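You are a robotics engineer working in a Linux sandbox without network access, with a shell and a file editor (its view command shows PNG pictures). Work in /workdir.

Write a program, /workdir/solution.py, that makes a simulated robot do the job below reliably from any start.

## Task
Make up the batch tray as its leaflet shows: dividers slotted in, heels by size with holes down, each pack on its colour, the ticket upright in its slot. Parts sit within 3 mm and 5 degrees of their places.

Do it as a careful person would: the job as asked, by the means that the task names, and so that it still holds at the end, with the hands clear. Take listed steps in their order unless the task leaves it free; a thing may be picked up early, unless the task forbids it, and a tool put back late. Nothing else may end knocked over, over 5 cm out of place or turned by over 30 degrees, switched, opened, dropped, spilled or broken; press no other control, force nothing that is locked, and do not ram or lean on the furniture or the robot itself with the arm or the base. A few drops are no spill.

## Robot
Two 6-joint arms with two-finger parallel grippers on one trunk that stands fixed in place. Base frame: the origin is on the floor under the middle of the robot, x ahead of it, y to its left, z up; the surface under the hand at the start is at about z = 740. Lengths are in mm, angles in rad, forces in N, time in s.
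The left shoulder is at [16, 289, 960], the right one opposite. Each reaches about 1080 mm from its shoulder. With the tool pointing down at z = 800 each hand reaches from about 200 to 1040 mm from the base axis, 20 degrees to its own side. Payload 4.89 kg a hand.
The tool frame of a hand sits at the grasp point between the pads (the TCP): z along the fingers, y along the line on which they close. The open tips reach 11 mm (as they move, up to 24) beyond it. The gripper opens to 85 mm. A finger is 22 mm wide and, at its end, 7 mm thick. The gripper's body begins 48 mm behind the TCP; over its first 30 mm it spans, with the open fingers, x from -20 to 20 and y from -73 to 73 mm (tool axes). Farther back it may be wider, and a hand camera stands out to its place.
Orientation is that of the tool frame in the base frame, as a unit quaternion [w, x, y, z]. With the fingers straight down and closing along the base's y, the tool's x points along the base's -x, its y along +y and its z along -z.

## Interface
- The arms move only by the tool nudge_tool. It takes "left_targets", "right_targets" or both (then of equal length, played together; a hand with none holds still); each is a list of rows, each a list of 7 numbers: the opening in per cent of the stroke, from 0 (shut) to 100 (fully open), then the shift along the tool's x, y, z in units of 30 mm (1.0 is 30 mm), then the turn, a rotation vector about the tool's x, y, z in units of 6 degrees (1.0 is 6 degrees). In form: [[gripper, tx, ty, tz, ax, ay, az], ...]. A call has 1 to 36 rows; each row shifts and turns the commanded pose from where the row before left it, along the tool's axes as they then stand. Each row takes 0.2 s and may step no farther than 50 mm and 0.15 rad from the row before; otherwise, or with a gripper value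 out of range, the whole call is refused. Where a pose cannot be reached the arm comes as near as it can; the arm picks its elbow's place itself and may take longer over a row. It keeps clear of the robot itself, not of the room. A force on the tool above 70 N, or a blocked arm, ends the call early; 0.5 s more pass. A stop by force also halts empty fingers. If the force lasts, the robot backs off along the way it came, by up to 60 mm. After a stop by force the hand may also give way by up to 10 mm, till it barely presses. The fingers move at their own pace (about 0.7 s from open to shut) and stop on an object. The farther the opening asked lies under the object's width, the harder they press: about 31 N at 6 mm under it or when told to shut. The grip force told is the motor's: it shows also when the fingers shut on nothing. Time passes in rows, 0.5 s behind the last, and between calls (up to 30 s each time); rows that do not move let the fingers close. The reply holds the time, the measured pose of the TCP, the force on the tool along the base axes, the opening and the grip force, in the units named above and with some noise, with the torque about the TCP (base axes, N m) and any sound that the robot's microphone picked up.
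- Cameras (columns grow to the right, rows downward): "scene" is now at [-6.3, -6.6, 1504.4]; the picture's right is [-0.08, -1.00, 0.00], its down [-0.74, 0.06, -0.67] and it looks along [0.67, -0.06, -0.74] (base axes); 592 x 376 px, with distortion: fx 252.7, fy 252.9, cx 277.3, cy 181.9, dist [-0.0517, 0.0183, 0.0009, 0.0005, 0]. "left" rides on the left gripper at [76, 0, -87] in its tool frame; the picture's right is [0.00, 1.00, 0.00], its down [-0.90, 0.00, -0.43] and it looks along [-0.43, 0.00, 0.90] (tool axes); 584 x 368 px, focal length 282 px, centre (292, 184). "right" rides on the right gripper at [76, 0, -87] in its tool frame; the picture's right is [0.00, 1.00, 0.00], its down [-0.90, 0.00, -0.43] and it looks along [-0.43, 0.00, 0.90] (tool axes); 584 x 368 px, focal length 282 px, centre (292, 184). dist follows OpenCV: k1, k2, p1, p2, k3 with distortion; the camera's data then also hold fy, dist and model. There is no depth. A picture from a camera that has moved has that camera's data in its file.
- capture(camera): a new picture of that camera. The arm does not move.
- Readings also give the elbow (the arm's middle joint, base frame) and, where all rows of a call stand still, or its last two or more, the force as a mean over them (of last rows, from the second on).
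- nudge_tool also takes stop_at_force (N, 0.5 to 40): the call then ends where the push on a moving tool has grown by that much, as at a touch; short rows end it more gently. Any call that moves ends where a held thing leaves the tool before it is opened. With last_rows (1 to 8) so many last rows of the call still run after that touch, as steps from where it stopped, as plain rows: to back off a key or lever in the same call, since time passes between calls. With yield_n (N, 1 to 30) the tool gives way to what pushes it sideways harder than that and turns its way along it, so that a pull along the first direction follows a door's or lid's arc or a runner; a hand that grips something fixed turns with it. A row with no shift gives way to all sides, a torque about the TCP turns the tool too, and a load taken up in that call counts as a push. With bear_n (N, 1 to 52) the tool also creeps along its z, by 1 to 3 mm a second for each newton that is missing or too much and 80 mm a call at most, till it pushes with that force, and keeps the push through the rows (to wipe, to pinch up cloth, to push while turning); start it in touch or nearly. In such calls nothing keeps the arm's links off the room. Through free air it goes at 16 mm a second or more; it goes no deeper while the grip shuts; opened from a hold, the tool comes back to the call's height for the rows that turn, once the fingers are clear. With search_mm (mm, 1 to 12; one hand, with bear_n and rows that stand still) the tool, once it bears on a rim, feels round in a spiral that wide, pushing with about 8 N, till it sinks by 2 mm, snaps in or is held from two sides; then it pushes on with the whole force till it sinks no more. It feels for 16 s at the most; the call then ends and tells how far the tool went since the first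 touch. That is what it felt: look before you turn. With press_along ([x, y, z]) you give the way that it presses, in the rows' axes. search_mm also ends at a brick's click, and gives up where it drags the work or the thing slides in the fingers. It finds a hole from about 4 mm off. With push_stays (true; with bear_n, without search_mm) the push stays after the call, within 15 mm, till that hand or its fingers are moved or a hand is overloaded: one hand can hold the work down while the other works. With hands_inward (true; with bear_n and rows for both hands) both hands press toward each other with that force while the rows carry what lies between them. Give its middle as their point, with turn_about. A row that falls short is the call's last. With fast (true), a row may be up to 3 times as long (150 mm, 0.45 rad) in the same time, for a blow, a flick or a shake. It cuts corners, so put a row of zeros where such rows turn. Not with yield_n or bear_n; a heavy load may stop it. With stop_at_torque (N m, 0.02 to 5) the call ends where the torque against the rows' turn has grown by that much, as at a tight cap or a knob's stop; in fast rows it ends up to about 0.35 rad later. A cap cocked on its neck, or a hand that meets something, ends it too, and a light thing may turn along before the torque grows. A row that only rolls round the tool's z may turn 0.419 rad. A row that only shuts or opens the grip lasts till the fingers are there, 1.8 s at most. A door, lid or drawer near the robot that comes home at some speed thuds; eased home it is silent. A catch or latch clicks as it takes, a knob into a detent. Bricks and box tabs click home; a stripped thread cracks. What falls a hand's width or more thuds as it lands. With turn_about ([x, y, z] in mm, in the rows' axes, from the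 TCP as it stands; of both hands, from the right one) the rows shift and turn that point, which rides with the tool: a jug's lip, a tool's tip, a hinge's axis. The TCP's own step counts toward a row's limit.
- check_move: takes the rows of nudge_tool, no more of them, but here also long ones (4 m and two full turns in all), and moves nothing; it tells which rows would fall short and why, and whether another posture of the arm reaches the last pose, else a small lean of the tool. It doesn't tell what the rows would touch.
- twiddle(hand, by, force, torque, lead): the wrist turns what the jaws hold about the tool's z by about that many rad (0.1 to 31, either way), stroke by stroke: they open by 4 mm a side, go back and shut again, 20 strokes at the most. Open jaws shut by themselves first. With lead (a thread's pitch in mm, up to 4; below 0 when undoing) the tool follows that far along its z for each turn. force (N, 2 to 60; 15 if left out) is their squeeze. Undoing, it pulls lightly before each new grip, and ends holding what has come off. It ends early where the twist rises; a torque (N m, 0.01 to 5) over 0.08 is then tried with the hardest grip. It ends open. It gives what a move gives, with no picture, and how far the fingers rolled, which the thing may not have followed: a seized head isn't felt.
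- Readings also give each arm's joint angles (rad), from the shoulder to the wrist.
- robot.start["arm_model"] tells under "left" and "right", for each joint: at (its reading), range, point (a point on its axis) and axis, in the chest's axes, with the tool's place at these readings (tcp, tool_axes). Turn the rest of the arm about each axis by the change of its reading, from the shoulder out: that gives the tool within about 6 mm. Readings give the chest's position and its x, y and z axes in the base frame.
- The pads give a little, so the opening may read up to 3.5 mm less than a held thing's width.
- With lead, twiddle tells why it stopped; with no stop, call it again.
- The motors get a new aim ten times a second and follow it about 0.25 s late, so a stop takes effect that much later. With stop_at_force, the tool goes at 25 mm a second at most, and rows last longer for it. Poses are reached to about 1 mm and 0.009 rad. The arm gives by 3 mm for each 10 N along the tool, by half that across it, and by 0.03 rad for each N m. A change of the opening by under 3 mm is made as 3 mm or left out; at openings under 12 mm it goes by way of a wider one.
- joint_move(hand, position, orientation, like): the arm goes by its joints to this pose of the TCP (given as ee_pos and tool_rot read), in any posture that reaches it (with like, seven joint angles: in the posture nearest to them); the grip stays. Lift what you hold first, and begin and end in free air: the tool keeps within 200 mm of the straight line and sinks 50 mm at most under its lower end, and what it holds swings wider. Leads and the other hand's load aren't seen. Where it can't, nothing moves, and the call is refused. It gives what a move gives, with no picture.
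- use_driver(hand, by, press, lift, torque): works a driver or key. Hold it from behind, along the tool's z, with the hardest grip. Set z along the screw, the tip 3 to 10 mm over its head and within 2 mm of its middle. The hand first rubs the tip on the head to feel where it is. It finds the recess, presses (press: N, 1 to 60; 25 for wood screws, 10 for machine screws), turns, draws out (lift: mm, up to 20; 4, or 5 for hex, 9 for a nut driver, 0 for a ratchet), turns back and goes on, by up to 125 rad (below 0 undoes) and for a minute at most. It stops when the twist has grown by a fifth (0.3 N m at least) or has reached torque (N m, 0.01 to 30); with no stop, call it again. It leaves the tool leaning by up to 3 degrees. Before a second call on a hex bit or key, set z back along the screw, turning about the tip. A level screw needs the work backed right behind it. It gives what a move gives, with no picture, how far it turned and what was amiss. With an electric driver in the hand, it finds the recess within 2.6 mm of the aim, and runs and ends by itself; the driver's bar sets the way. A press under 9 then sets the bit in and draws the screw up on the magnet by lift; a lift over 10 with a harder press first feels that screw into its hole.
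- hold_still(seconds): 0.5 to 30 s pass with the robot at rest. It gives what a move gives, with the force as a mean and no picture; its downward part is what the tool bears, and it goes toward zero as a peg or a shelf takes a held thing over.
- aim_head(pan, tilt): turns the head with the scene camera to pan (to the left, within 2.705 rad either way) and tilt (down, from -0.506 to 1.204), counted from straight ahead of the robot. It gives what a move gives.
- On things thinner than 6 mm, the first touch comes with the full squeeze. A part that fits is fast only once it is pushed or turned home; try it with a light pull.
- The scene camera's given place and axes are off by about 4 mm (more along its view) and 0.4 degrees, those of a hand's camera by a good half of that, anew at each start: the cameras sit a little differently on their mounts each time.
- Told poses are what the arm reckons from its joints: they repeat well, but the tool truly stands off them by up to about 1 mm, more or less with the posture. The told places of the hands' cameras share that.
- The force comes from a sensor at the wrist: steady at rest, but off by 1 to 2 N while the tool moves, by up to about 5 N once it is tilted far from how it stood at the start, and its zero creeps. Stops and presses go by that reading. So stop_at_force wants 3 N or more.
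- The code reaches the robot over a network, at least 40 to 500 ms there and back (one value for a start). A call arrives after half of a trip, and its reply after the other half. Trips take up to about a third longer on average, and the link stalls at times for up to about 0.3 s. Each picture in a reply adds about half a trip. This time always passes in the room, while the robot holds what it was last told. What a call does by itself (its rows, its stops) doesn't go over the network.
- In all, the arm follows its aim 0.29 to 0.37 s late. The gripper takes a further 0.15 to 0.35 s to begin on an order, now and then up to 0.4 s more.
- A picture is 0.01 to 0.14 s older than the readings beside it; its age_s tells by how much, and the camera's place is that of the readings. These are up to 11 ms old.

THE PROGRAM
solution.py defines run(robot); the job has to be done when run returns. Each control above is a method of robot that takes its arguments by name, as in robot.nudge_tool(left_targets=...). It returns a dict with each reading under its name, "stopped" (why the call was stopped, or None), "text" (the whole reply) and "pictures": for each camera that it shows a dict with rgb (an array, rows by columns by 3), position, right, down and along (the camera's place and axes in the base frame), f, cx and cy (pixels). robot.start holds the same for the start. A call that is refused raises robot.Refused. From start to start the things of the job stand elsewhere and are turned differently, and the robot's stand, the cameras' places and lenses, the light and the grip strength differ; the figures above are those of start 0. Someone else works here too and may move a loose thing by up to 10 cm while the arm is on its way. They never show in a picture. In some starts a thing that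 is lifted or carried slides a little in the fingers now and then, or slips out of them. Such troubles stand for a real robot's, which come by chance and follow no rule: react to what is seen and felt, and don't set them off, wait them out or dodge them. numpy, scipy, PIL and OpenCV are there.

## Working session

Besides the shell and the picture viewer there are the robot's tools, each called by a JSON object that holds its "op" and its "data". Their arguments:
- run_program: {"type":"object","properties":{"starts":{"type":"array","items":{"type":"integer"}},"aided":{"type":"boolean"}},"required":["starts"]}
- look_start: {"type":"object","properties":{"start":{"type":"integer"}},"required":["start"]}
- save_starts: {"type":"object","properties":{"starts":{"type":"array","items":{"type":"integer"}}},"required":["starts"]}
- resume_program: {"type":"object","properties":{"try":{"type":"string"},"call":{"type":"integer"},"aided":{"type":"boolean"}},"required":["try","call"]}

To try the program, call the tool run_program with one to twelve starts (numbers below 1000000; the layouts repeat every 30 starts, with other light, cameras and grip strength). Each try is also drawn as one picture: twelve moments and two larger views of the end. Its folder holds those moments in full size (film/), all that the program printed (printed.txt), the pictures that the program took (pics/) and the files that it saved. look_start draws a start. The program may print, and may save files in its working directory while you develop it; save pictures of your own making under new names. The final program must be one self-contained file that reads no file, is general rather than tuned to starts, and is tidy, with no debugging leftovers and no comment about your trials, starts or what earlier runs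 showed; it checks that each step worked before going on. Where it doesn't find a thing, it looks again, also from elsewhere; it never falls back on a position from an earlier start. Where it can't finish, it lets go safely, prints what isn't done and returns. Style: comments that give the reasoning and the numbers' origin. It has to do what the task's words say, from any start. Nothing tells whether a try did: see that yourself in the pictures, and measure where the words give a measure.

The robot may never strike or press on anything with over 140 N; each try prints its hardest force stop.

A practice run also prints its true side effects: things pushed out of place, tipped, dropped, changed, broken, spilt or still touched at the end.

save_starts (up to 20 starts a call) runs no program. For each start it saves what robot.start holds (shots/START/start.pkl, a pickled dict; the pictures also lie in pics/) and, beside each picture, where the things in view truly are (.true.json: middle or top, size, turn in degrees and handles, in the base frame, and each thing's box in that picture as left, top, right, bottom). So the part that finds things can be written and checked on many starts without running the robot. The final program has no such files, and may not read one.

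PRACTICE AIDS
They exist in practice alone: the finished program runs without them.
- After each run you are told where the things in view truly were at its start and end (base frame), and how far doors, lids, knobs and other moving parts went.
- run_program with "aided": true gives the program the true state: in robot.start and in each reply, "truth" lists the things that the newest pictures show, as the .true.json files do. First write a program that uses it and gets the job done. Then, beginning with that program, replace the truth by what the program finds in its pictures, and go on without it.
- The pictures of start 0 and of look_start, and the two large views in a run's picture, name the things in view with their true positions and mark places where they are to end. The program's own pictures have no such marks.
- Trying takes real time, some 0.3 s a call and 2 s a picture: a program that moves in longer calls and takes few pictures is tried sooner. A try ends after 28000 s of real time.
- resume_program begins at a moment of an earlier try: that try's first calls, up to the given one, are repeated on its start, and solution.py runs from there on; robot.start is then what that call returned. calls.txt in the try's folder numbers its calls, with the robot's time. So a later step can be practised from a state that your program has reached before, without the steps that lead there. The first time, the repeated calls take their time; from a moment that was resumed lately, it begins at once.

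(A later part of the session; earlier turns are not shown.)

```bash
cd /workdir; wc -l src/*.py dev/*.py; cat build.sh; cat src/1_head.py src/2_shapes.py
```

```text
   72 src/1_head.py
  227 src/2_shapes.py
  251 src/3_vision.py
  138 src/4_arms.py
  160 src/5_plan.py
  334 src/6_job.py
   75 dev/base.py
   15 dev/e1.py
   32 dev/e2.py
   32 dev/e3.py
   19 dev/e4.py
   12 dev/e5.py
   13 dev/e6.py
   49 dev/lib.py
   32 dev/log.py
   13 dev/pic.py
   11 dev/x0.py
 1485 total
#!/bin/bash
# dev build by default; "final" strips the development lines
cd /workdir
if [ "$1" = final ]; then cat src/[1-9]*.py | grep -v '#DEV$' > solution.py; else cat src/[1-9]*.py dev/log.py > solution.py; fi
python3 -m py_compile solution.py && wc -l solution.py
"""Make up the batch tray: dividers, heels, packs and ticket, in the leaflet's order.

Every thing is found by fitting a model of its edges to pictures of the hand cameras. Each part
is looked at right before it is taken, measured again in the fingers right before it is put in,
and checked once more where it lies. Lengths are in mm, angles in rad, forces in N; a pose is a
4 x 4 matrix in the base frame.
"""
import collections
import functools
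import itertools

import cv2
import numpy as np
from scipy import ndimage
from scipy.spatial.transform import Rotation

DEG = np.pi / 180
HANDS = ("left", "right")
SIDE = {"left": 1, "right": -1}
OTHER = {"left": "right", "right": "left"}


# ------------------------------------------------------------------------------------ poses

def frame(position=(0, 0, 0), turn=(0, 0, 0)):
    pose = np.eye(4)
    pose[:3, :3] = cv2.Rodrigues(np.array(turn, float))[0]
    pose[:3, 3] = position
    return pose


def flat(x, y, z, yaw=0.0):
    return frame((x, y, z), (0, 0, yaw))


def pitched(angle):
    return frame(turn=(0, angle, 0))


def raised(pose, height):
    return frame((0, 0, height)) @ pose


def inverse(pose):
    return np.linalg.inv(pose)


def apply(pose, points):
    return np.asarray(points, float) @ pose[:3, :3].T + pose[:3, 3]


def offset(a, b):
    """Shift and rotation vector that lead from pose a to pose b, in a's axes."""
    step = inverse(a) @ b
    return np.r_[step[:3, 3], Rotation.from_matrix(step[:3, :3]).as_rotvec()]


def distance(a, b):
    return np.linalg.norm(a[:2, 3] - b[:2, 3])


def yaw_of(pose):
    return np.arctan2(pose[1, 0], pose[0, 0])


def wrap(angle):
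    return (angle + np.pi) % (2 * np.pi) - np.pi


def corners(xs, ys, zs):
    return np.array(list(itertools.product(xs, ys, zs)), float)


# ----------------------------------------------------------------------------------- shapes
# All sizes were measured on close pictures of the parts. The tray's frame lies on the bench under
# the middle of its inside: x along its length toward the packs, y toward the ticket's slot.
# A part's frame lies in the middle of its underside and is parallel to the tray's once it is in.

BENCH = 740.0                   # height of the bench top
FLOOR, RIM = 6.0, 28.0          # the tray's floor and the top of its walls, over the bench
INSIDE = (160.0, 117.0)         # half length and half width between the walls
WALL = 8.0
ROWS = {"large": 78.0, "medium": 0.0, "small": -78.0, "red": 78.0, "white": 0.0, "grey": -78.0}
HEEL_COLUMNS = (-119.0, -37.0)
PACK_COLUMN = 82.0
LONG_SLOTS, SHORT_SLOTS = (39.0, -39.0), (-78.0, 4.0)   # the long dividers are notched at SHORT_SLOTS
TICKET_SLOT = (82.0, 132.0)

DIVIDER_LENGTH = {"long": 318.8, "short": 232.8}
DIVIDER_THICKNESS, DIVIDER_HEIGHT = 4.0, 22.0
TICKET_SIZE = (66.0, 2.0, 55.0)
TICKET_IN_STAND, TICKET_IN_SLOT = 8.0, 6.0      # heights of its lower edge over the bench
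RACK = (("short", -45.0), ("short", -15.0), ("long", 15.0), ("long", 45.0))     # across the rack
HEEL_SIZE = {"large": (60.0, 51.0, 17.2), "medium": (53.0, 45.0, 14.9), "small": (46.0, 39.0, 12.3)}
HEEL_SLOPE = 0.158              # the top rises toward the round back; the third size is its middle
HEEL_WIDEST = 0.103             # so many lengths behind the middle
PACK_HEIGHT = 21.5
# The top cover is 0.85 mm larger all round than the printed patch, and lies a little askew on its stack.
TOP_COVER = {"red": (1.0, 0.2, 0.35 * DEG), "white": (-0.3, -1.0, 0.55 * DEG), "grey": (1.1, 0.6, -1.5 * DEG)}

# Right halves of the coloured patches, from the hollow side to the bulging side.
PACK_HALF = {
    "red": [(0, -12.1), (8, -12.5), (19.4, -14.2), (51.3, -22.6), (57, -23.5), (59.2, -22.8),
            (63, -19.1), (68.3, -15.5), (70.5, -12), (71.5, -7.5), (70.3, -3.9), (66.7, -0.9),
            (55, 6.7), (38.5, 15.4), (30.5, 18.6), (20.5, 21.7), (8, 23.7), (0, 24.2)],
    "white": [(0, -12.2), (6, -12.3), (15.4, -13.7), (27.8, -16.7), (49, -23), (53.3, -23.5),
              (54.8, -22.9), (58, -18.6), (64, -15.1), (66.3, -10.5), (67, -5), (62.9, -1.1), (55, 4.8),
              (45.3, 10.8), (36.3, 15.5), (28.1, 18.9), (19.1, 21.9), (9.4, 23.7), (0, 24.1)],
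    "grey": [(0, -12.2), (5.3, -12.3), (15.9, -14.1), (44.8, -22.8), (48.7, -23.1), (52.7, -18.6),
             (58.9, -15.3), (61.3, -11), (62.1, -5.5), (58.6, -1.6), (50.8, 4.6), (42.9, 10),
             (30.6, 16.8), (17.5, 21.4), (9.6, 23.1), (0, 23.7)],
}

# The letters printed in the heels' cells, clockwise, so that the bright floor is on the left.
LETTER = {
    "large": [(8.8, -11.2), (-7.8, -11.2), (-7.8, 11.3), (-3.5, 11.3), (-3.5, -7.5), (8.8, -7.5)],
    "medium": [(-9.7, -9.1), (-9.7, 9.5), (-4.5, 9.5), (-0.1, -4), (4.3, 9.5), (9.4, 9.5), (9.4, -9.1),
               (6.2, -9.1), (6.2, 4.8), (1.2, -9.1), (-1.2, -9.1), (-6.5, 4.8), (-6.5, -9.1)],
    "small": [(-6.3, -10.2), (-9, -7.8), (-9.7, -5.4), (-6, -4.8), (-3.3, -7.6), (0.9, -8.1),
              (3.9, -7.3), (5.2, -4.6), (2.9, -2.1), (-4.2, -0.3), (-7.5, 1.5), (-8.9, 4.7),
              (-8.2, 8.5), (-5.5, 10.7), (-1.9, 11.6), (3.7, 11.3), (6.4, 10.2), (8.3, 6.8),
              (4.9, 5.9), (2.6, 8.2), (-1.2, 8.7), (-3.8, 7.8), (-4.8, 5.4), (-2.9, 3.2), (4.4, 1.4),
              (7.7, -0.3), (9.4, -4.5), (8.6, -7.9), (6, -10.2), (2.9, -11.2), (-2.8, -11.2)],
}

# What an edge looks like: brighter on its left, an outline that may step either way, or a thin
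# dark line. ABSENT marks where a BRIGHT_LEFT edge must not go on: in a notch or past an end.
BRIGHT_LEFT, OUTLINE, LINE, ABSENT = range(4)


def heel_outline(size):
    """Anticlockwise: a flat front, nearly straight flanks and half an ellipse for the back."""
    length, width, _ = HEEL_SIZE[size]
    arc = np.linspace(-np.pi / 2, np.pi / 2, 25)
    back = np.c_[length * (HEEL_WIDEST + (0.5 - HEEL_WIDEST) * np.cos(arc)), width / 2 * np.sin(arc)]
    return np.r_[[(-length / 2, -0.465 * width)], back, [(-length / 2, 0.465 * width)]]


def pack_outline(colour):
    half = np.array(PACK_HALF[colour], float)
    return np.r_[half, half[-2:0:-1] * (-1, 1)]


def grown(outline, margin):
    side = np.roll(outline, -1, 0) - outline
    after = side[:, ::-1] * (1, -1) / np.linalg.norm(side, axis=1)[:, None]
    before = np.roll(after, 1, 0)
    return outline + margin * (before + after) / (1 + np.sum(before * after, 1))[:, None]


def rectangle(half_x, half_y):
    return np.array([(-half_x, -half_y), (half_x, -half_y), (half_x, half_y), (-half_x, half_y)])


def at_height(outline, z):
    outline = np.asarray(outline, float)
    return np.c_[outline, np.broadcast_to(z, len(outline))]


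class Model:
    """Points along a thing's edges, and boxes of its own that can hide them, in its frame."""

    def __init__(self):
        self.points, self.tangents = np.zeros((0, 3)), np.zeros((0, 3))
        self.kinds = np.zeros(0, int)
        self.boxes = []

    def trace(self, path, kind, spacing=2.0, closed=True):
        path = np.array(path, float)
        if closed:
            path = np.r_[path, path[:1]]
        steps = np.diff(path, axis=0)
        lengths = np.linalg.norm(steps, axis=1)
        starts = np.r_[0, np.cumsum(lengths)]
        count = max(1, round(starts[-1] / spacing))
        along = (np.arange(count) + 0.5) * starts[-1] / count
        piece = np.searchsorted(starts, along) - 1
        tangents = steps[piece] / lengths[piece, None]
        self.points = np.r_[self.points, path[piece] + tangents * (along - starts[piece])[:, None]]
        self.tangents = np.r_[self.tangents, tangents]
        self.kinds = np.r_[self.kinds, np.full(count, kind)]
        return self

    def join(self, other, pose):
        self.points = np.r_[self.points, apply(pose, other.points)]
        self.tangents = np.r_[self.tangents, other.tangents @ pose[:3, :3].T]
        self.kinds = np.r_[self.kinds, other.kinds]
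        return self

    def block(self, points, margin):
        """Hide what lies behind the box round these points. Edges on its top stay in view."""
        self.boxes.append((points.min(0) - (margin, margin, -0.05), points.max(0) + (margin, margin, -0.05)))
        return self

    def in_sight(self, eye):
        clear = np.ones(len(self.points), bool)
        ray = eye - self.points + 1e-9
        for low, high in self.boxes:
            a, b = (low - self.points) / ray, (high - self.points) / ray
            enter, leave = np.minimum(a, b).max(1), np.maximum(a, b).min(1)
            # A box behind the point does not hide it, but the point is then no part of an outline.
            clear &= (enter > leave) | ((leave < 0) & (self.kinds != OUTLINE))
        return clear


def trace_bar(model, pose, start, end, kind, spacing=3.0):
    """Both edges of a divider's bright top, from start to end along it."""
    for way in (1, -1):
        edge = [(x, -way * DIVIDER_THICKNESS / 2, DIVIDER_HEIGHT) for x in (start, end)[::way]]
        model.trace(apply(pose, edge), kind, spacing, closed=False)


def trace_plate(model, length, thickness, height, with_top):
    """The outline of an upright plate, as seen from either side."""
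    x = length / 2
    for y in (-thickness / 2, thickness / 2):
        model.trace([(-x, y, height), (-x, y, 0), (x, y, 0), (x, y, height)], OUTLINE, closed=with_top)
    return model.block(corners((-x, x), (-thickness / 2, thickness / 2), (0, height)), -0.05)


class Kind:
    """A kind of part: its footprint and height, its edges where it lies and its edges in the hand."""

    def __init__(self, name, family, outline, height, model, held_model=None, rest=0.0):
        self.name, self.family, self.outline, self.height = name, family, outline, height
        self.model, self.held_model = model, held_model or model
        self.rest = rest        # height of its underside over the bench before it is taken
        self.body = np.r_[at_height(outline, 0), at_height(outline, height)]

    def __str__(self):
        return f"{self.name} {self.family}".strip()


def divider_kind(name):
    half = DIVIDER_LENGTH[name] / 2
    notches = [x + side for x in SHORT_SLOTS for side in (-4.3, 4.3)] if name == "long" else []
    stops = [-half] + notches + [half]
    top, side = Model(), Model()
    for model in (top, side):
        for start, end in zip(stops[::2], stops[1::2]):
            trace_bar(model, frame(), start, end, BRIGHT_LEFT)
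        for start, end in zip(notches[::2], notches[1::2]):
            trace_bar(model, frame(), start + 1.5, end - 1.5, ABSENT, 1.0)
        for way in (1, -1):
            model.trace([(way * half, way * y, DIVIDER_HEIGHT) for y in (-1.2, 1.2)], BRIGHT_LEFT, 0.4, False)
    trace_bar(top, frame(), half + 4, half + 40, ABSENT)
    trace_bar(top, frame(), -half - 40, -half - 4, ABSENT)
    trace_plate(side, 2 * half, DIVIDER_THICKNESS, DIVIDER_HEIGHT, with_top=False)
    return Kind(name, "divider", rectangle(half, DIVIDER_THICKNESS / 2), DIVIDER_HEIGHT, top, side, rest=6.0)


def heel_kind(size):
    outline = heel_outline(size)
    top = at_height(outline, HEEL_SIZE[size][2] + HEEL_SLOPE * outline[:, 0])
    return Kind(size, "heel", outline, top[:, 2].max(), Model().trace(top, BRIGHT_LEFT))


def pack_kind(colour):
    outline = grown(pack_outline(colour), 0.85)
    x, y, yaw = TOP_COVER[colour]
    top = apply(flat(x, y, 0, yaw), at_height(outline, PACK_HEIGHT))
    return Kind(colour, "pack", outline, PACK_HEIGHT, Model().trace(top, BRIGHT_LEFT))


def ticket_kind():
    length, thickness, height = TICKET_SIZE
    standing = trace_plate(Model(), *TICKET_SIZE, with_top=True)
    for x in (-length / 2, length / 2):     # all that shows of its ends from straight above
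        standing.trace([(x, -0.5, height), (x, 0.5, height)], OUTLINE, 0.2, closed=False)
    standing.block(corners((-20, 20), (-6, 6), (-TICKET_IN_STAND, 6)), 1.5)     # the stand's jaws
    return Kind("", "ticket", rectangle(length / 2, thickness / 2), height, standing,
                trace_plate(Model(), *TICKET_SIZE, with_top=True), rest=TICKET_IN_STAND)


DIVIDERS = {name: divider_kind(name) for name in DIVIDER_LENGTH}
HEELS = [heel_kind(size) for size in HEEL_SIZE]
PACKS = [pack_kind(colour) for colour in PACK_HALF]
TICKET = ticket_kind()


def tray_model(contents=()):
    """The prints on the tray's floor and the tops of its dividers; contents are (kind, pose in the tray)."""
    model, z = Model(), FLOOR + 0.3
    for size, x in itertools.product(HEEL_SIZE, HEEL_COLUMNS):
        model.trace(at_height(heel_outline(size) + (x, ROWS[size]), z), LINE, 4)
        model.trace(at_height(np.add(LETTER[size], (x, ROWS[size])), z), BRIGHT_LEFT, 3)
    for colour in PACK_HALF:
        model.trace(at_height(pack_outline(colour) + (PACK_COLUMN + 0.2, ROWS[colour]), z), OUTLINE, 4)
    x, y = INSIDE
    for way in (1, -1):
        model.block(corners((way * x, way * (x + WALL)), (-y, y), (FLOOR, RIM)), 1.5)
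        model.block(corners((-x, x), (way * y, way * (y + WALL)), (FLOOR, RIM)), 1.5)
    for kind, pose in contents:
        model.block(apply(pose, kind.body), 1.5)
        if kind.family == "divider":
            half = DIVIDER_LENGTH[kind.name] / 2 - 8        # short of the ribs
            trace_bar(model, pose, -half, half, BRIGHT_LEFT, 6.0)
    return model
```

```bash
cd /workdir; cat src/3_vision.py
```

```text
# ----------------------------------------------------------------------------------- vision

def tip_reach(opening):
    """How far the finger tips stand beyond the TCP: they swing on 57.5 mm links."""
    return np.sqrt(57.5 ** 2 - (opening / 2 - 5.5) ** 2) - 33.0


def finger_bodies(opening):
    """Convex pieces of both fingers in the tool frame: pad, its backing and the linkage."""
    y, tip = opening / 2, tip_reach(opening)
    finger = [corners((-11, 11), (y, y + 7), (tip - 38, tip)),
              np.r_[corners((-8, 8), (y + 7,), (tip - 42, tip - 6)), corners((-8, 8), (y + 13.5,), (tip - 42, tip - 10))],
              np.r_[corners((-15, 15), (y, y + 33), (tip - 41,)), corners((-20, 20), (7, 70), (-72,))]]
    return finger + [piece * (1, -1, 1) for piece in finger]


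HAND_BODIES = [np.r_[corners((-20, 20), (-20, 20), (-48,)), corners((-56, 42), (-72, 72), (-80, -95)),
                     corners((-56, 56), (-56, 56), (-300,))],
               corners((40, 100), (-24, 24), (-80, -130))]


class View:
    """A hand camera's picture, with its place and the parts of it that hands and loads hide."""

    def __init__(self, hand, picture, mount):
        axes = np.column_stack([picture["right"], picture["down"], picture["along"]])
        self.told = frame(picture["position"], Rotation.from_matrix(axes).as_rotvec())
        self.hand, self.mount = hand, mount
        self.f = picture["f"]
        # The given centre counts from the picture's corner, the arrays from the first pixel's middle.
        self.centre = np.array([picture["cx"], picture["cy"]]) - 0.5
        self.image = cv2.GaussianBlur(np.asarray(picture["rgb"], np.float32), (0, 0), 0.6)
        self.free = np.zeros(self.image.shape[:2], np.uint8)
        self.free[3:-3, 3:-3] = 1
        # Most of a picture is plain, so the median step between pixels tells the grain.
        self.grain = 1.0 + 2.0 * np.median(np.abs(self.image[:, 2:] - self.image[:, :-2]))

    @property
    def pose(self):
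        return self.told @ frame(self.mount[:3], self.mount[3:])

    def project(self, points):
        local = apply(inverse(self.pose), points)
        return local[..., :2] / np.maximum(local[..., 2:], 5.0) * self.f + self.centre, local

    def hide(self, points, margin=3):
        pixels, local = self.project(points)
        if local[:, 2].max() > 20:
            hull = cv2.convexHull(np.round(pixels).astype(np.int32))
            cv2.fillConvexPoly(self.free, hull, 0)
            cv2.polylines(self.free, [hull], True, 0, 2 * margin)

    def sample(self, pixels, source=None):
        pixels = pixels.astype(np.float32)
        return cv2.remap(self.image if source is None else source, pixels[..., 0], pixels[..., 1],
                         cv2.INTER_LINEAR)

    def shows(self, points):
        return self.sample(self.project(points)[0][None], self.free)[0] > 0

    def colours(self, points):
        pixels = self.project(points)[0][None]
        return self.sample(pixels)[0][self.sample(pixels, self.free)[0] > 0]

    def plan(self, grid):
        """The picture redrawn on a level grid of points, and where that is not hidden."""
        pixels, local = self.project(grid)
        cell = np.linalg.norm(grid[0, 1] - grid[0, 0]) * self.f / max(np.median(local[..., 2]), 50)
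        smooth = cv2.GaussianBlur(self.image, (0, 0), max(0.3, 0.4 * cell))
        return self.sample(pixels, smooth), self.sample(pixels, self.free) > 0


class Match:
    """Where a model's visible edges show in a picture, looking up to reach mm to either side.

    Per point: off, how far beside it the edge lies (px); clear, how plain that edge is (0 to 1);
    scale, the size of a millimetre (px); by_pose and by_mount, how the point moves across its edge
    with the thing's pose and with the camera's.
    """

    def __init__(self, view, model, pose, reach):
        points = apply(pose, model.points)
        pixels, local = view.project(points)
        tangent = view.project(points + model.tangents @ pose[:3, :3].T)[0] - pixels
        scale = view.f / np.maximum(local[:, 2], 5.0)
        length = np.linalg.norm(tangent, axis=1)
        self.seen = seen = (view.shows(points) & (length > 0.25 * scale)
                            & model.in_sight(apply(inverse(pose), view.pose[:3, 3])))
        self.reach, self.scale, self.kinds = reach, scale[seen], model.kinds[seen]
        local, tangent = local[seen], tangent[seen] / length[seen, None]
        normal = tangent[:, ::-1] * (1, -1)
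        self.off = self.clear = np.zeros(0)
        if seen.any():
            self.off, self.clear = self.search(view, pixels[seen], tangent, normal)
        in_camera = np.c_[normal, -np.sum(normal * local[:, :2], 1) / local[:, 2]] * self.scale[:, None]
        in_thing = in_camera @ view.pose[:3, :3].T @ pose[:3, :3]
        self.by_pose = np.c_[in_thing, np.cross(model.points[seen], in_thing)]
        self.by_mount = -np.c_[in_camera, np.cross(local, in_camera)]

    def search(self, view, pixels, tangent, normal):
        span = max(2.5, self.reach * np.median(self.scale))
        steps = np.arange(-np.ceil(2 * span) - 3, np.ceil(2 * span) + 4) / 2     # half pixels
        across = pixels[:, None] + normal[:, None] * steps[:, None]
        profile = sum(view.sample(across + k * tangent[:, None]) for k in (-1, 0, 1)) / 3
        # The colour that shows a step best counts: where red and green are burnt out, blue may not be.
        rise = profile[:, 5:-1] - profile[:, 1:-5]
        dip = (profile[:, 6:] + profile[:, :-6] - 2 * profile[:, 3:-3]).mean(2)
        kinds, steps = self.kinds[:, None], steps[3:-3]
        response = np.select([kinds == LINE, kinds == OUTLINE], [dip, np.abs(rise).max(2)], rise.max(2))

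        middle = response[:, 1:-1]
        peak = (middle >= response[:, :-2]) & (middle > response[:, 2:])
        peak &= view.sample(across[:, 4:-4], view.free) > 0
        merit = np.sqrt(np.maximum(middle, 0)) * peak * np.exp(-0.5 * (steps[1:-1] / span) ** 2)
        row, best = np.arange(len(merit)), merit.argmax(1) + 1
        before, top, after = (response[row, best + k] for k in (-1, 0, 1))
        off = steps[best] + 0.25 * (before - after) / np.minimum(before - 2 * top + after, -1e-6)
        found = merit.max(1) > 0
        return off * found, found * top ** 2 / (top ** 2 + (1.5 * view.grain) ** 2)

    def weights(self):
        """For least squares: a plain edge is good to half a pixel, and far ones are likely strays."""
        width = np.maximum(0.6, 0.5 * self.reach * self.scale)
        return (self.kinds != ABSENT) * self.clear / (1 + (self.off / width) ** 2) ** 2 / 0.5 ** 2


def agreement(views, model, pose, least=0.3):
    """The share of the visible edges that lie within 0.8 mm or 0.8 px; 0 if too few are in view."""
    hits, count, seen = 0.0, 0, False
    for view in views:
        match = Match(view, model, pose, 2.5)
        hit = match.clear * (np.abs(match.off) < 0.8 * np.maximum(1, match.scale))
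        hits += np.sum(np.where(match.kinds == ABSENT, -2, 1) * hit)
        count += np.sum(match.kinds != ABSENT)
        seen |= match.seen
    return float(hits / count) if np.mean(seen) >= least and count else 0.0


def gauss_newton(terms, spread, state):
    """One step for unknowns now at state, each expected within its spread of zero (0 holds it fast)."""
    matrix, pull = np.eye(len(spread)), -state / np.where(spread > 0, spread, np.inf)
    for match, slope in terms:
        slope, weights = slope * spread, match.weights()
        matrix += slope.T @ (slope * weights[:, None])
        pull += slope.T @ (weights * match.off)
    return np.linalg.solve(matrix, pull) * spread


LYING = np.array([30, 30, 0, 0, 0, 0.5])        # a thing on the bench can only shift and turn


def fit(views, model, pose, spread=LYING, reaches=(5, 3, 2, 1, 1), least=0.3):
    """Move a model onto its edges in the pictures. Returns the agreement and the pose."""
    moved = np.zeros(6)
    for reach in reaches:
        matches = [Match(view, model, pose, reach) for view in views]
        step = gauss_newton([(match, match.by_pose) for match in matches], np.array(spread, float), moved)
        pose, moved = pose @ frame(step[:3], step[3:]), moved + step
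    return agreement(views, model, pose, least), pose


def best_fit(views, model, poses, **options):
    return max((fit(views, model, pose, **options) for pose in poses), key=lambda result: result[0],
               default=(0.0, None))


def calibrate(views, model, pose):
    """Correct both cameras' mounts on pictures of one thing from many sides. Returns its pose.

    The task gives a mount as off by some 2 mm, more along its view, and 0.25 degrees. The arm's own
    error, about 0.4 mm, differs with the posture, so each picture gets a small correction of its own.
    """
    mount, arm = (2, 2, 3.5, 0.005, 0.005, 0.005), (0.4, 0.4, 0.4, 0.0007, 0.0007, 0.0007)
    spread = np.concatenate([LYING, mount, mount] + [arm] * len(views))
    state = np.zeros((3 + len(views), 6))
    for reach in (8, 6, 4, 3, 2, 1, 1, 1):
        terms = []
        for index, view in enumerate(views):
            rows = [1 + HANDS.index(view.hand), 3 + index]
            view.mount = state[rows].sum(0)
            match = Match(view, model, pose, reach)
            slope = np.zeros((len(match.off),) + state.shape)
            slope[:, 0], slope[:, rows] = match.by_pose, match.by_mount[:, None]
            terms.append((match, slope.reshape(-1, state.size)))
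        step = gauss_newton(terms, spread, state.ravel()).reshape(-1, 6)
        pose, state = pose @ frame(step[0, :3], step[0, 3:]), state + step
    return pose, dict(zip(HANDS, state[1:3]))


def level_grid(centre, half, cell, z):
    xs, ys = (np.arange(c - h, c + h + cell / 2, cell) for c, h in zip(centre, np.broadcast_to(half, 2)))
    return np.stack(np.broadcast_arrays(xs[None], ys[:, None], float(z)), -1)


def edge_field(views, grid):
    """Direction of the edges on a level, as a doubled angle so that bright and dark sides count alike."""
    field, count = np.zeros(grid.shape[:2] + (2,), np.float32), np.zeros(grid.shape[:2], np.float32)
    for view in views:
        image, free = view.plan(grid)
        free = ndimage.binary_erosion(free)
        gx, gy = cv2.Sobel(image, -1, 1, 0) / 4, cv2.Sobel(image, -1, 0, 1) / 4
        energy = (gx * gx + gy * gy).sum(2) + 3 * (2.5 * view.grain) ** 2
        field += np.stack([(gx * gx - gy * gy).sum(2), 2 * (gx * gy).sum(2)], -1) * (free / energy)[..., None]
        count += free
    return cv2.GaussianBlur(field / np.maximum(count, 1)[..., None], (0, 0), 0.7)


def sweep(views, model, z, centre, half, yaws, cell=2.0, count=5):
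    """The likeliest poses of a thing that lies at height z, within half of centre, best first."""
    border = int(np.linalg.norm(model.points[:, :2], axis=1).max() / cell) + 2
    heights = model.points[:, 2]
    # A model has edges on its top and, in the case of the tray, on a floor far below it.
    levels = [level for level in (heights > heights.max() - 15, heights <= heights.max() - 15) if level.any()]
    grids = [level_grid(centre, np.add(half, border * cell), cell, z + heights[k].mean()) for k in levels]
    fields = [edge_field(views, grid) for grid in grids]
    best, best_yaw = -np.inf, 0.0
    for yaw in yaws:
        turn, score = flat(0, 0, 0, yaw), 0.0
        for level, field in zip(levels, fields):
            column, row = (np.round(apply(turn, model.points[level])[:, :2] / cell).astype(int) + border).T
            tx, ty = apply(turn, model.tangents[level])[:, :2].T
            stencil = np.zeros((2 * border + 1, 2 * border + 1, 2), np.float32)
            sign = np.where(model.kinds[level] == ABSENT, -1, 1)[:, None]
            np.add.at(stencil, (row, column), sign * np.c_[ty * ty - tx * tx, -2 * tx * ty])
            score = score + cv2.matchTemplate(field, stencil, cv2.TM_CCORR)
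        best_yaw = np.where(score > best, yaw, best_yaw)
        best = np.maximum(score, best)
    rows, columns = np.nonzero(best == ndimage.maximum_filter(best, int(14 / cell) | 1))
    order = np.argsort(-best[rows, columns])[:count]
    return [flat(*grids[0][r + border, c + border, :2], z, best_yaw[r, c])
            for r, c in zip(rows[order], columns[order])]


def yellow_spots(view, z):
    """Where yellow patches no larger than the ticket lie, if their middles are at height z."""
    red, green, blue = np.moveaxis(view.image + 5, 2, 0)
    # Against the bench, which fills most of a picture and so tells the camera's colour cast.
    yellow = green / blue / np.median((green / blue)[view.free > 0])
    spots = []
    for level in (1.4, 1.7, 2.0):
        patch = (yellow > level) & (green > 0.75 * red) & (view.free > 0)
        _, _, boxes, middles = cv2.connectedComponentsWithStats(patch.astype(np.uint8))
        for (_, _, width, height, area), middle in zip(boxes[1:], middles[1:]):
            ray = view.pose[:3, :3] @ np.r_[(middle - view.centre) / view.f, 1]
            depth = (z - view.pose[2, 3]) / min(ray[2], -1e-3)
            pixel = depth / view.f
            if 25 < max(width, height) * pixel < 110 and area * pixel ** 2 > 250:
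                spots.append(view.pose[:3, 3] + depth * ray)
    return spots
```

```bash
cd /workdir; cat src/4_arms.py src/5_plan.py
```

```text
# ------------------------------------------------------------------------------------- arms

STROKE = 85.0
DOWN = frame(turn=(0, np.pi, 0))        # fingers down, the camera toward -x
CAMERA_IN_TOOL = np.array([76.0, 0.0, -87.9])
CAMERA_TILT = 25.5 * DEG
# From robot.start["arm_model"]: where each arm's first axis stands, its two long links, how far the
# wrist lies to the side of them and ahead of them, and the length from the wrist to the TCP.
ARM_BASE = (60.0, 420.0, 960.0)
UPPER_ARM, FOREARM = 425.0, 392.0
WRIST_ASIDE, WRIST_AHEAD, TOOL_LENGTH = 134.0, 100.0, 242.0
ROLL_LIMIT = 3.054


class Trouble(Exception):
    """A step did not work."""


class Posture:
    """How an arm stands, elbow up, with its tool at a pose."""

    def __init__(self, hand, pose):
        base, axis = np.multiply(ARM_BASE, (1, SIDE[hand], 1)), pose[:3, 2]
        wrist = pose[:3, 3] - TOOL_LENGTH * axis
        self.radius = np.linalg.norm((wrist - base)[:2])
        self.heading = (np.arctan2(*(wrist - base)[1::-1])
                        + SIDE[hand] * np.arcsin(min(1.0, WRIST_ASIDE / self.radius)))
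        aside = np.array([-np.sin(self.heading), np.cos(self.heading), 0])
        ahead = np.cross(axis, aside)
        ahead /= np.linalg.norm(ahead)
        knuckle = wrist - WRIST_AHEAD * ahead
        forearm_end = knuckle + SIDE[hand] * WRIST_ASIDE * aside
        self.stretch = np.linalg.norm(forearm_end - base)
        self.roll = np.arctan2(np.cross(ahead, pose[:3, 0]) @ axis, -ahead @ pose[:3, 0])
        line = (forearm_end - base) / self.stretch
        along = (UPPER_ARM ** 2 - FOREARM ** 2 + self.stretch ** 2) / (2 * self.stretch)
        elbow = base + along * line + np.sqrt(max(0, UPPER_ARM ** 2 - along ** 2)) * np.cross(line, aside)
        hand_points = apply(pose, [(0, 0, 0), (0, 0, -80), (0, 0, -160), CAMERA_IN_TOOL])
        self.skeleton = np.r_[hand_points, [wrist, knuckle], np.linspace(forearm_end, elbow, 5)]

    def possible(self, spare=0.0):
        """With a little in hand at full stretch and at the wrist's stop, and not folded onto itself."""
        return (self.stretch < UPPER_ARM + FOREARM - 6 - spare and abs(self.roll) < ROLL_LIMIT - 0.06
                and self.radius > 280)


def lean_and_yaw(pose):
    """A tool's turn as a yaw about the vertical, followed by a lean about a level axis."""
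    axis = np.cross((0, 0, -1), pose[:3, 2])
    sine = np.linalg.norm(axis)
    lean = axis * np.arctan2(sine, -pose[2, 2]) / max(sine, 1e-9)
    return lean, yaw_of(frame(turn=-lean) @ pose @ DOWN)


def path(hand, start, goal, step, turn):
    """Poses along the straight line to goal. The yaw goes the way round that the wrist allows."""
    (lean0, yaw0), (lean1, yaw1) = lean_and_yaw(start), lean_and_yaw(goal)
    a, b = Posture(hand, start), Posture(hand, goal)
    swing = b.roll - a.roll + b.heading - a.heading
    swing += wrap(yaw1 - yaw0 - swing)
    shift = goal[:3, 3] - start[:3, 3]
    count = int(max(np.linalg.norm(shift) / step, (abs(swing) + np.linalg.norm(lean1 - lean0)) / turn)) + 1
    return [frame(start[:3, 3] + t * shift, lean0 + t * (lean1 - lean0)) @ flat(0, 0, 0, yaw0 + t * swing) @ DOWN
            for t in np.arange(1, count + 1) / count]


def camera_at(position, yaw, pitch):
    """The tool pose that puts the hand camera there, looking pitch ahead of straight down."""
    return flat(*position, yaw) @ pitched(CAMERA_TILT - pitch) @ DOWN @ frame(-CAMERA_IN_TOOL)


def camera_on(target, reach, yaw, slant):
    """Look at target from reach away, slant off the vertical. It shows above the fingers in the picture."""
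    ray = np.array([np.sin(slant) * np.cos(yaw), np.sin(slant) * np.sin(yaw), -np.cos(slant)])
    return camera_at(target - reach * ray, yaw, slant + 10 * DEG)


class Arms:
    """Moves the hands to poses in the base frame and takes their pictures."""

    def __init__(self, robot):
        self.robot, self.reading = robot, robot.start
        self.aim = {hand: self.pose(hand) for hand in HANDS}    # where nudge_tool's next rows start from
        self.opening = {hand: STROKE for hand in HANDS}
        self.mount = {hand: np.zeros(6) for hand in HANDS}

    def pose(self, hand):
        w, x, y, z = self.reading[f"{hand}_tool_rot"]
        return frame(self.reading[f"{hand}_ee_pos"], Rotation.from_quat([x, y, z, w]).as_rotvec())

    def width(self, hand):
        return self.reading[f"{hand}_gripper_width"]

    def play(self, poses, **options):
        """Run each hand through its list of poses. Returns why that was stopped, if it was."""
        count = max(map(len, poses.values()))
        rows = {}
        for hand, way in poses.items():
            way = [self.aim[hand]] + way + way[-1:] * (count - len(way))
            steps = [offset(a, b) / np.repeat([30, 6 * DEG], 3) for a, b in zip(way, way[1:])]
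            rows[hand] = [[100 * self.opening[hand] / STROKE] + step.tolist() for step in steps]
        for first in range(0, count, 36):
            self.reading = self.robot.nudge_tool(
                **{f"{hand}_targets": rows[hand][first:first + 36] for hand in rows}, **options)
            if self.reading["stopped"]:
                break
        for hand, way in poses.items():
            # A pose is reached to about a millimetre, so a reading only pulls the reckoned aim part of
            # the way. After a stop, or where the arm fell short, the reading is all there is.
            miss = offset(way[-1], self.pose(hand))
            lost = self.reading["stopped"] or np.linalg.norm(miss[:3]) > 4 or np.linalg.norm(miss[3:]) > 2 * DEG
            miss *= 1.0 if lost else 0.0 if options else 0.3
            self.aim[hand] = way[-1] @ frame(miss[:3], miss[3:])
        return self.reading["stopped"]

    def move(self, hand, *goals, step=45.0, turn=0.14, **options):
        way = []
        for goal in goals:
            way += path(hand, way[-1] if way else self.aim[hand], goal, step, turn)
        return self.play({hand: way}, **options)

    def move_both(self, goals):
        return self.play({hand: path(hand, self.aim[hand], goal, 45.0, 0.14) for hand, goal in goals.items()})

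    def grip(self, hand, opening):
        """Set the fingers and wait for them. Returns the opening that they reached."""
        self.opening[hand] = float(np.clip(opening, 0, STROKE))
        self.play({hand: [self.aim[hand]] * 3})
        return self.width(hand)

    def view(self, hand):
        view = View(hand, self.robot.capture(camera=hand)["pictures"][hand], self.mount[hand])
        for other in HANDS:
            for body in finger_bodies(self.width(other)) + (HAND_BODIES if other != hand else []):
                view.hide(apply(self.pose(other), body))
        return view


# --------------------------------------------------------------------------------- planning

HOVER = 75.0        # from this far over its grasp a part lies in the middle of the hand's picture
CLEAR = 12.0        # a carried part passes this far over whatever is in its way
RELEASE = 2.0       # the fingers open this much beyond a part's width to let it go
MOST_FALL = 9.0     # where the fingers do not fit beside a part, it may be let go this far up


class Relief:
    """The heights of the known things over the bench, on a 1 mm grid."""

    ORIGIN, SIZE = np.array([200.0, -800.0]), (1600, 1100)

    def __init__(self):
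        self.heights = np.zeros(self.SIZE, np.uint8)

    def add(self, pose, outline, height):
        """An upright thing, with a millimetre round it for the error of sight and hand."""
        points = apply(pose, at_height(grown(outline, 0.5), height))     # filling adds the other half
        layer = np.zeros(self.SIZE, np.uint8)
        cv2.fillPoly(layer, [np.round((points[:, :2] - self.ORIGIN) * 16).astype(np.int32)],
                     int(round(points[:, 2].max() - BENCH)), shift=4)
        np.maximum(self.heights, layer, out=self.heights)

    def lift_needed(self, pose, points):
        """How far the points would have to rise to be clear of everything."""
        points = apply(pose, points)
        cells = np.clip(np.round(points[:, 1::-1] - self.ORIGIN[::-1]).astype(int), 0, np.subtract(self.SIZE, 1))
        return float(np.max(BENCH + self.heights[cells[:, 0], cells[:, 1]] - points[:, 2]))


@functools.cache
def hand_points(opening):
    """Points all over the fingers, the gripper and its camera."""
    return np.concatenate([np.linspace(a, b, 12) for body in finger_bodies(opening) + HAND_BODIES
                           for a, b in itertools.combinations(body, 2)])


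def tool_at(tips, yaw, width, lean=0.0, roll=0.0):
    """The tool's pose with the middle between its finger tips at that point."""
    return flat(*tips, yaw) @ frame(turn=(roll, 0, 0)) @ pitched(lean) @ DOWN @ frame((0, 0, -tip_reach(width)))


# take and hold are the tool's pose in the part's frame before and after the fingers shut; gap is the
# least room between the open fingers and the part.
Grasp = collections.namedtuple("Grasp", "price take hold width gap")


def grip_spots(kind):
    """Where a part can be gripped: x, y, the direction of the pads, width, top, depth and price."""
    if kind.family == "heel":
        length, width, height = HEEL_SIZE[kind.name]
        x = HEEL_WIDEST * length - 2        # the straight flanks lie in front of the widest place
        # A heel is widest at its top, so 7 mm of it are enough, and the fingers stay out of its cell.
        return [(x, 0, 0, width, height + HEEL_SLOPE * x, 7, 0),
                (0, 0, np.pi / 2, length, height - HEEL_SLOPE * length / 2, 5, 8)]
    if kind.family == "pack":
        (_, near), (_, far) = kind.outline[np.abs(kind.outline[:, 0]) < 0.5]
        # The pad bridges the hollow side, which makes the pack half a millimetre wider.
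        return [(0, (near + far) / 2 - 0.25, 0, far - near + 0.5, PACK_HEIGHT, 9, 0)]
    if kind.family == "divider":
        beside_notch = -12 if kind.name == "long" else 0
        return [(beside_notch, 0, 0, DIVIDER_THICKNESS, DIVIDER_HEIGHT, 15, 0)]
    return [(x, 0, 0, TICKET_SIZE[1], TICKET_SIZE[2], 16, abs(x) / 5) for x in (0, -18, 18)]


@functools.cache
def grasps(kind):
    """The ways to take a part, the plainest first.

    A lean about the line on which the fingers close gains reach and leaves the pads upright. A roll
    across it is for what cannot be reached otherwise: one finger then stands higher than the other.
    """
    found = []
    rolls = [0] if kind.family == "divider" else range(-20, 21, 4)
    for spot, flip, lean, roll in itertools.product(grip_spots(kind), (0, np.pi), range(-42, 43, 7), rolls):
        x, y, yaw, width, top, depth, price = spot
        price += abs(lean) / 3 + abs(roll) * 2
        lean, roll = lean * DEG, roll * DEG
        step = width / 2 * np.sin(abs(roll))
        z = max(top - depth - step, 1 + 11 * np.sin(abs(lean)) + step + 7 * np.sin(abs(roll)))
        if kind is TICKET:
            # The pads tip the ticket to their own slant, over the edge of its stand's 30 mm foot.
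            hold = tool_at((x, y, z), yaw + flip, width, lean)
            edge = frame((0, -15 * np.sign(roll), -kind.rest))
            take = edge @ frame(turn=(roll, 0, 0)) @ inverse(edge) @ hold
            found.append(Grasp(price, take, hold, width, 8 + (top + kind.rest) * np.sin(abs(roll))))
        elif z + step < top - 3.5:
            hold = tool_at((x, y, z), yaw + flip, width, lean, roll)
            found.append(Grasp(price, hold, hold, width, 3 + step))
    return sorted(found, key=lambda grasp: grasp.price)


def hovering(tool):
    """Straight back along the fingers, which costs no reach when they lean outward."""
    return tool @ frame((0, 0, -HOVER))


def opening_for(grasp, tool, relief):
    """The widest opening, up to 6 mm a side more than needed, with which the hand touches nothing."""
    for spare in (6, 4, 2, 0):
        opening = round(min(STROKE, grasp.width + 2 * (grasp.gap + spare)))
        if relief.lift_needed(tool, hand_points(opening)) <= 0.5:
            return opening
    return None


def fall_height(grasp, tool, relief):
    return max(0.0, relief.lift_needed(tool, hand_points(round(grasp.width + RELEASE))))


Plan = collections.namedtuple("Plan", "price hand grasp goal")


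def plan_move(kind, pose, goals, relief, shunned=()):
    """The cheapest way for one hand to take a part from pose to one of goals, or None."""
    best = None
    for grasp, hand in itertools.product(grasps(kind), HANDS):
        if best and grasp.price >= best.price:
            break
        tool = pose @ grasp.take
        start = Posture(hand, tool)
        if (not start.possible() or not Posture(hand, hovering(tool)).possible()
                or any(hand == plan.hand and grasp is plan.grasp for plan in shunned)
                or opening_for(grasp, tool, relief) is None):
            continue
        for rank, goal in enumerate(goals):
            tool = goal @ grasp.hold
            end = Posture(hand, raised(tool, RIM + CLEAR))
            # The part may shift in the fingers, and the hand must be able to make up for that.
            if not end.possible(spare=4) or not Posture(hand, tool).possible(spare=4):
                continue
            fall = 0.0 if kind.family in ("divider", "ticket") else fall_height(grasp, tool, relief)
            # Short reaches and a wrist far from its stops leave room for corrections.
            price = (grasp.price + fall + 5 * rank + (start.stretch + end.stretch) / 300
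                     + (abs(start.roll) + abs(end.roll)) / 2)
            if fall <= MOST_FALL and (not best or price < best.price):
                best = Plan(price, hand, grasp, goal)
    return best


def gap_between(a, b):
    return np.linalg.norm(a.skeleton[:, None] - b.skeleton[None], axis=2).min()


def plan_watch(hand, start, target, holder):
    """A pose from which hand sees an upright plate at target from the side, clear of the holder's arm."""
    best = (np.inf, None)
    for side, swing, slant, reach in itertools.product((1, -1), range(-45, 46, 15), (50, 42), (330, 400, 470)):
        yaw = yaw_of(target) + side * np.pi / 2 + swing * DEG
        pose = camera_on(target[:3, 3], reach, yaw, slant * DEG)
        # Not from behind, where the leaflet stands.
        if np.cos(yaw) > -0.3 and Posture(hand, pose).possible(spare=10):
            gap = min(gap_between(Posture(hand, step), holder) for step in path(hand, start, pose, 80, 0.5))
            price = abs(swing) + (50 - slant) + reach / 7 + 3 * max(0, 200 - gap)
            if price < best[0] and gap > 150:
                best = (price, pose)
    return best[1]
```

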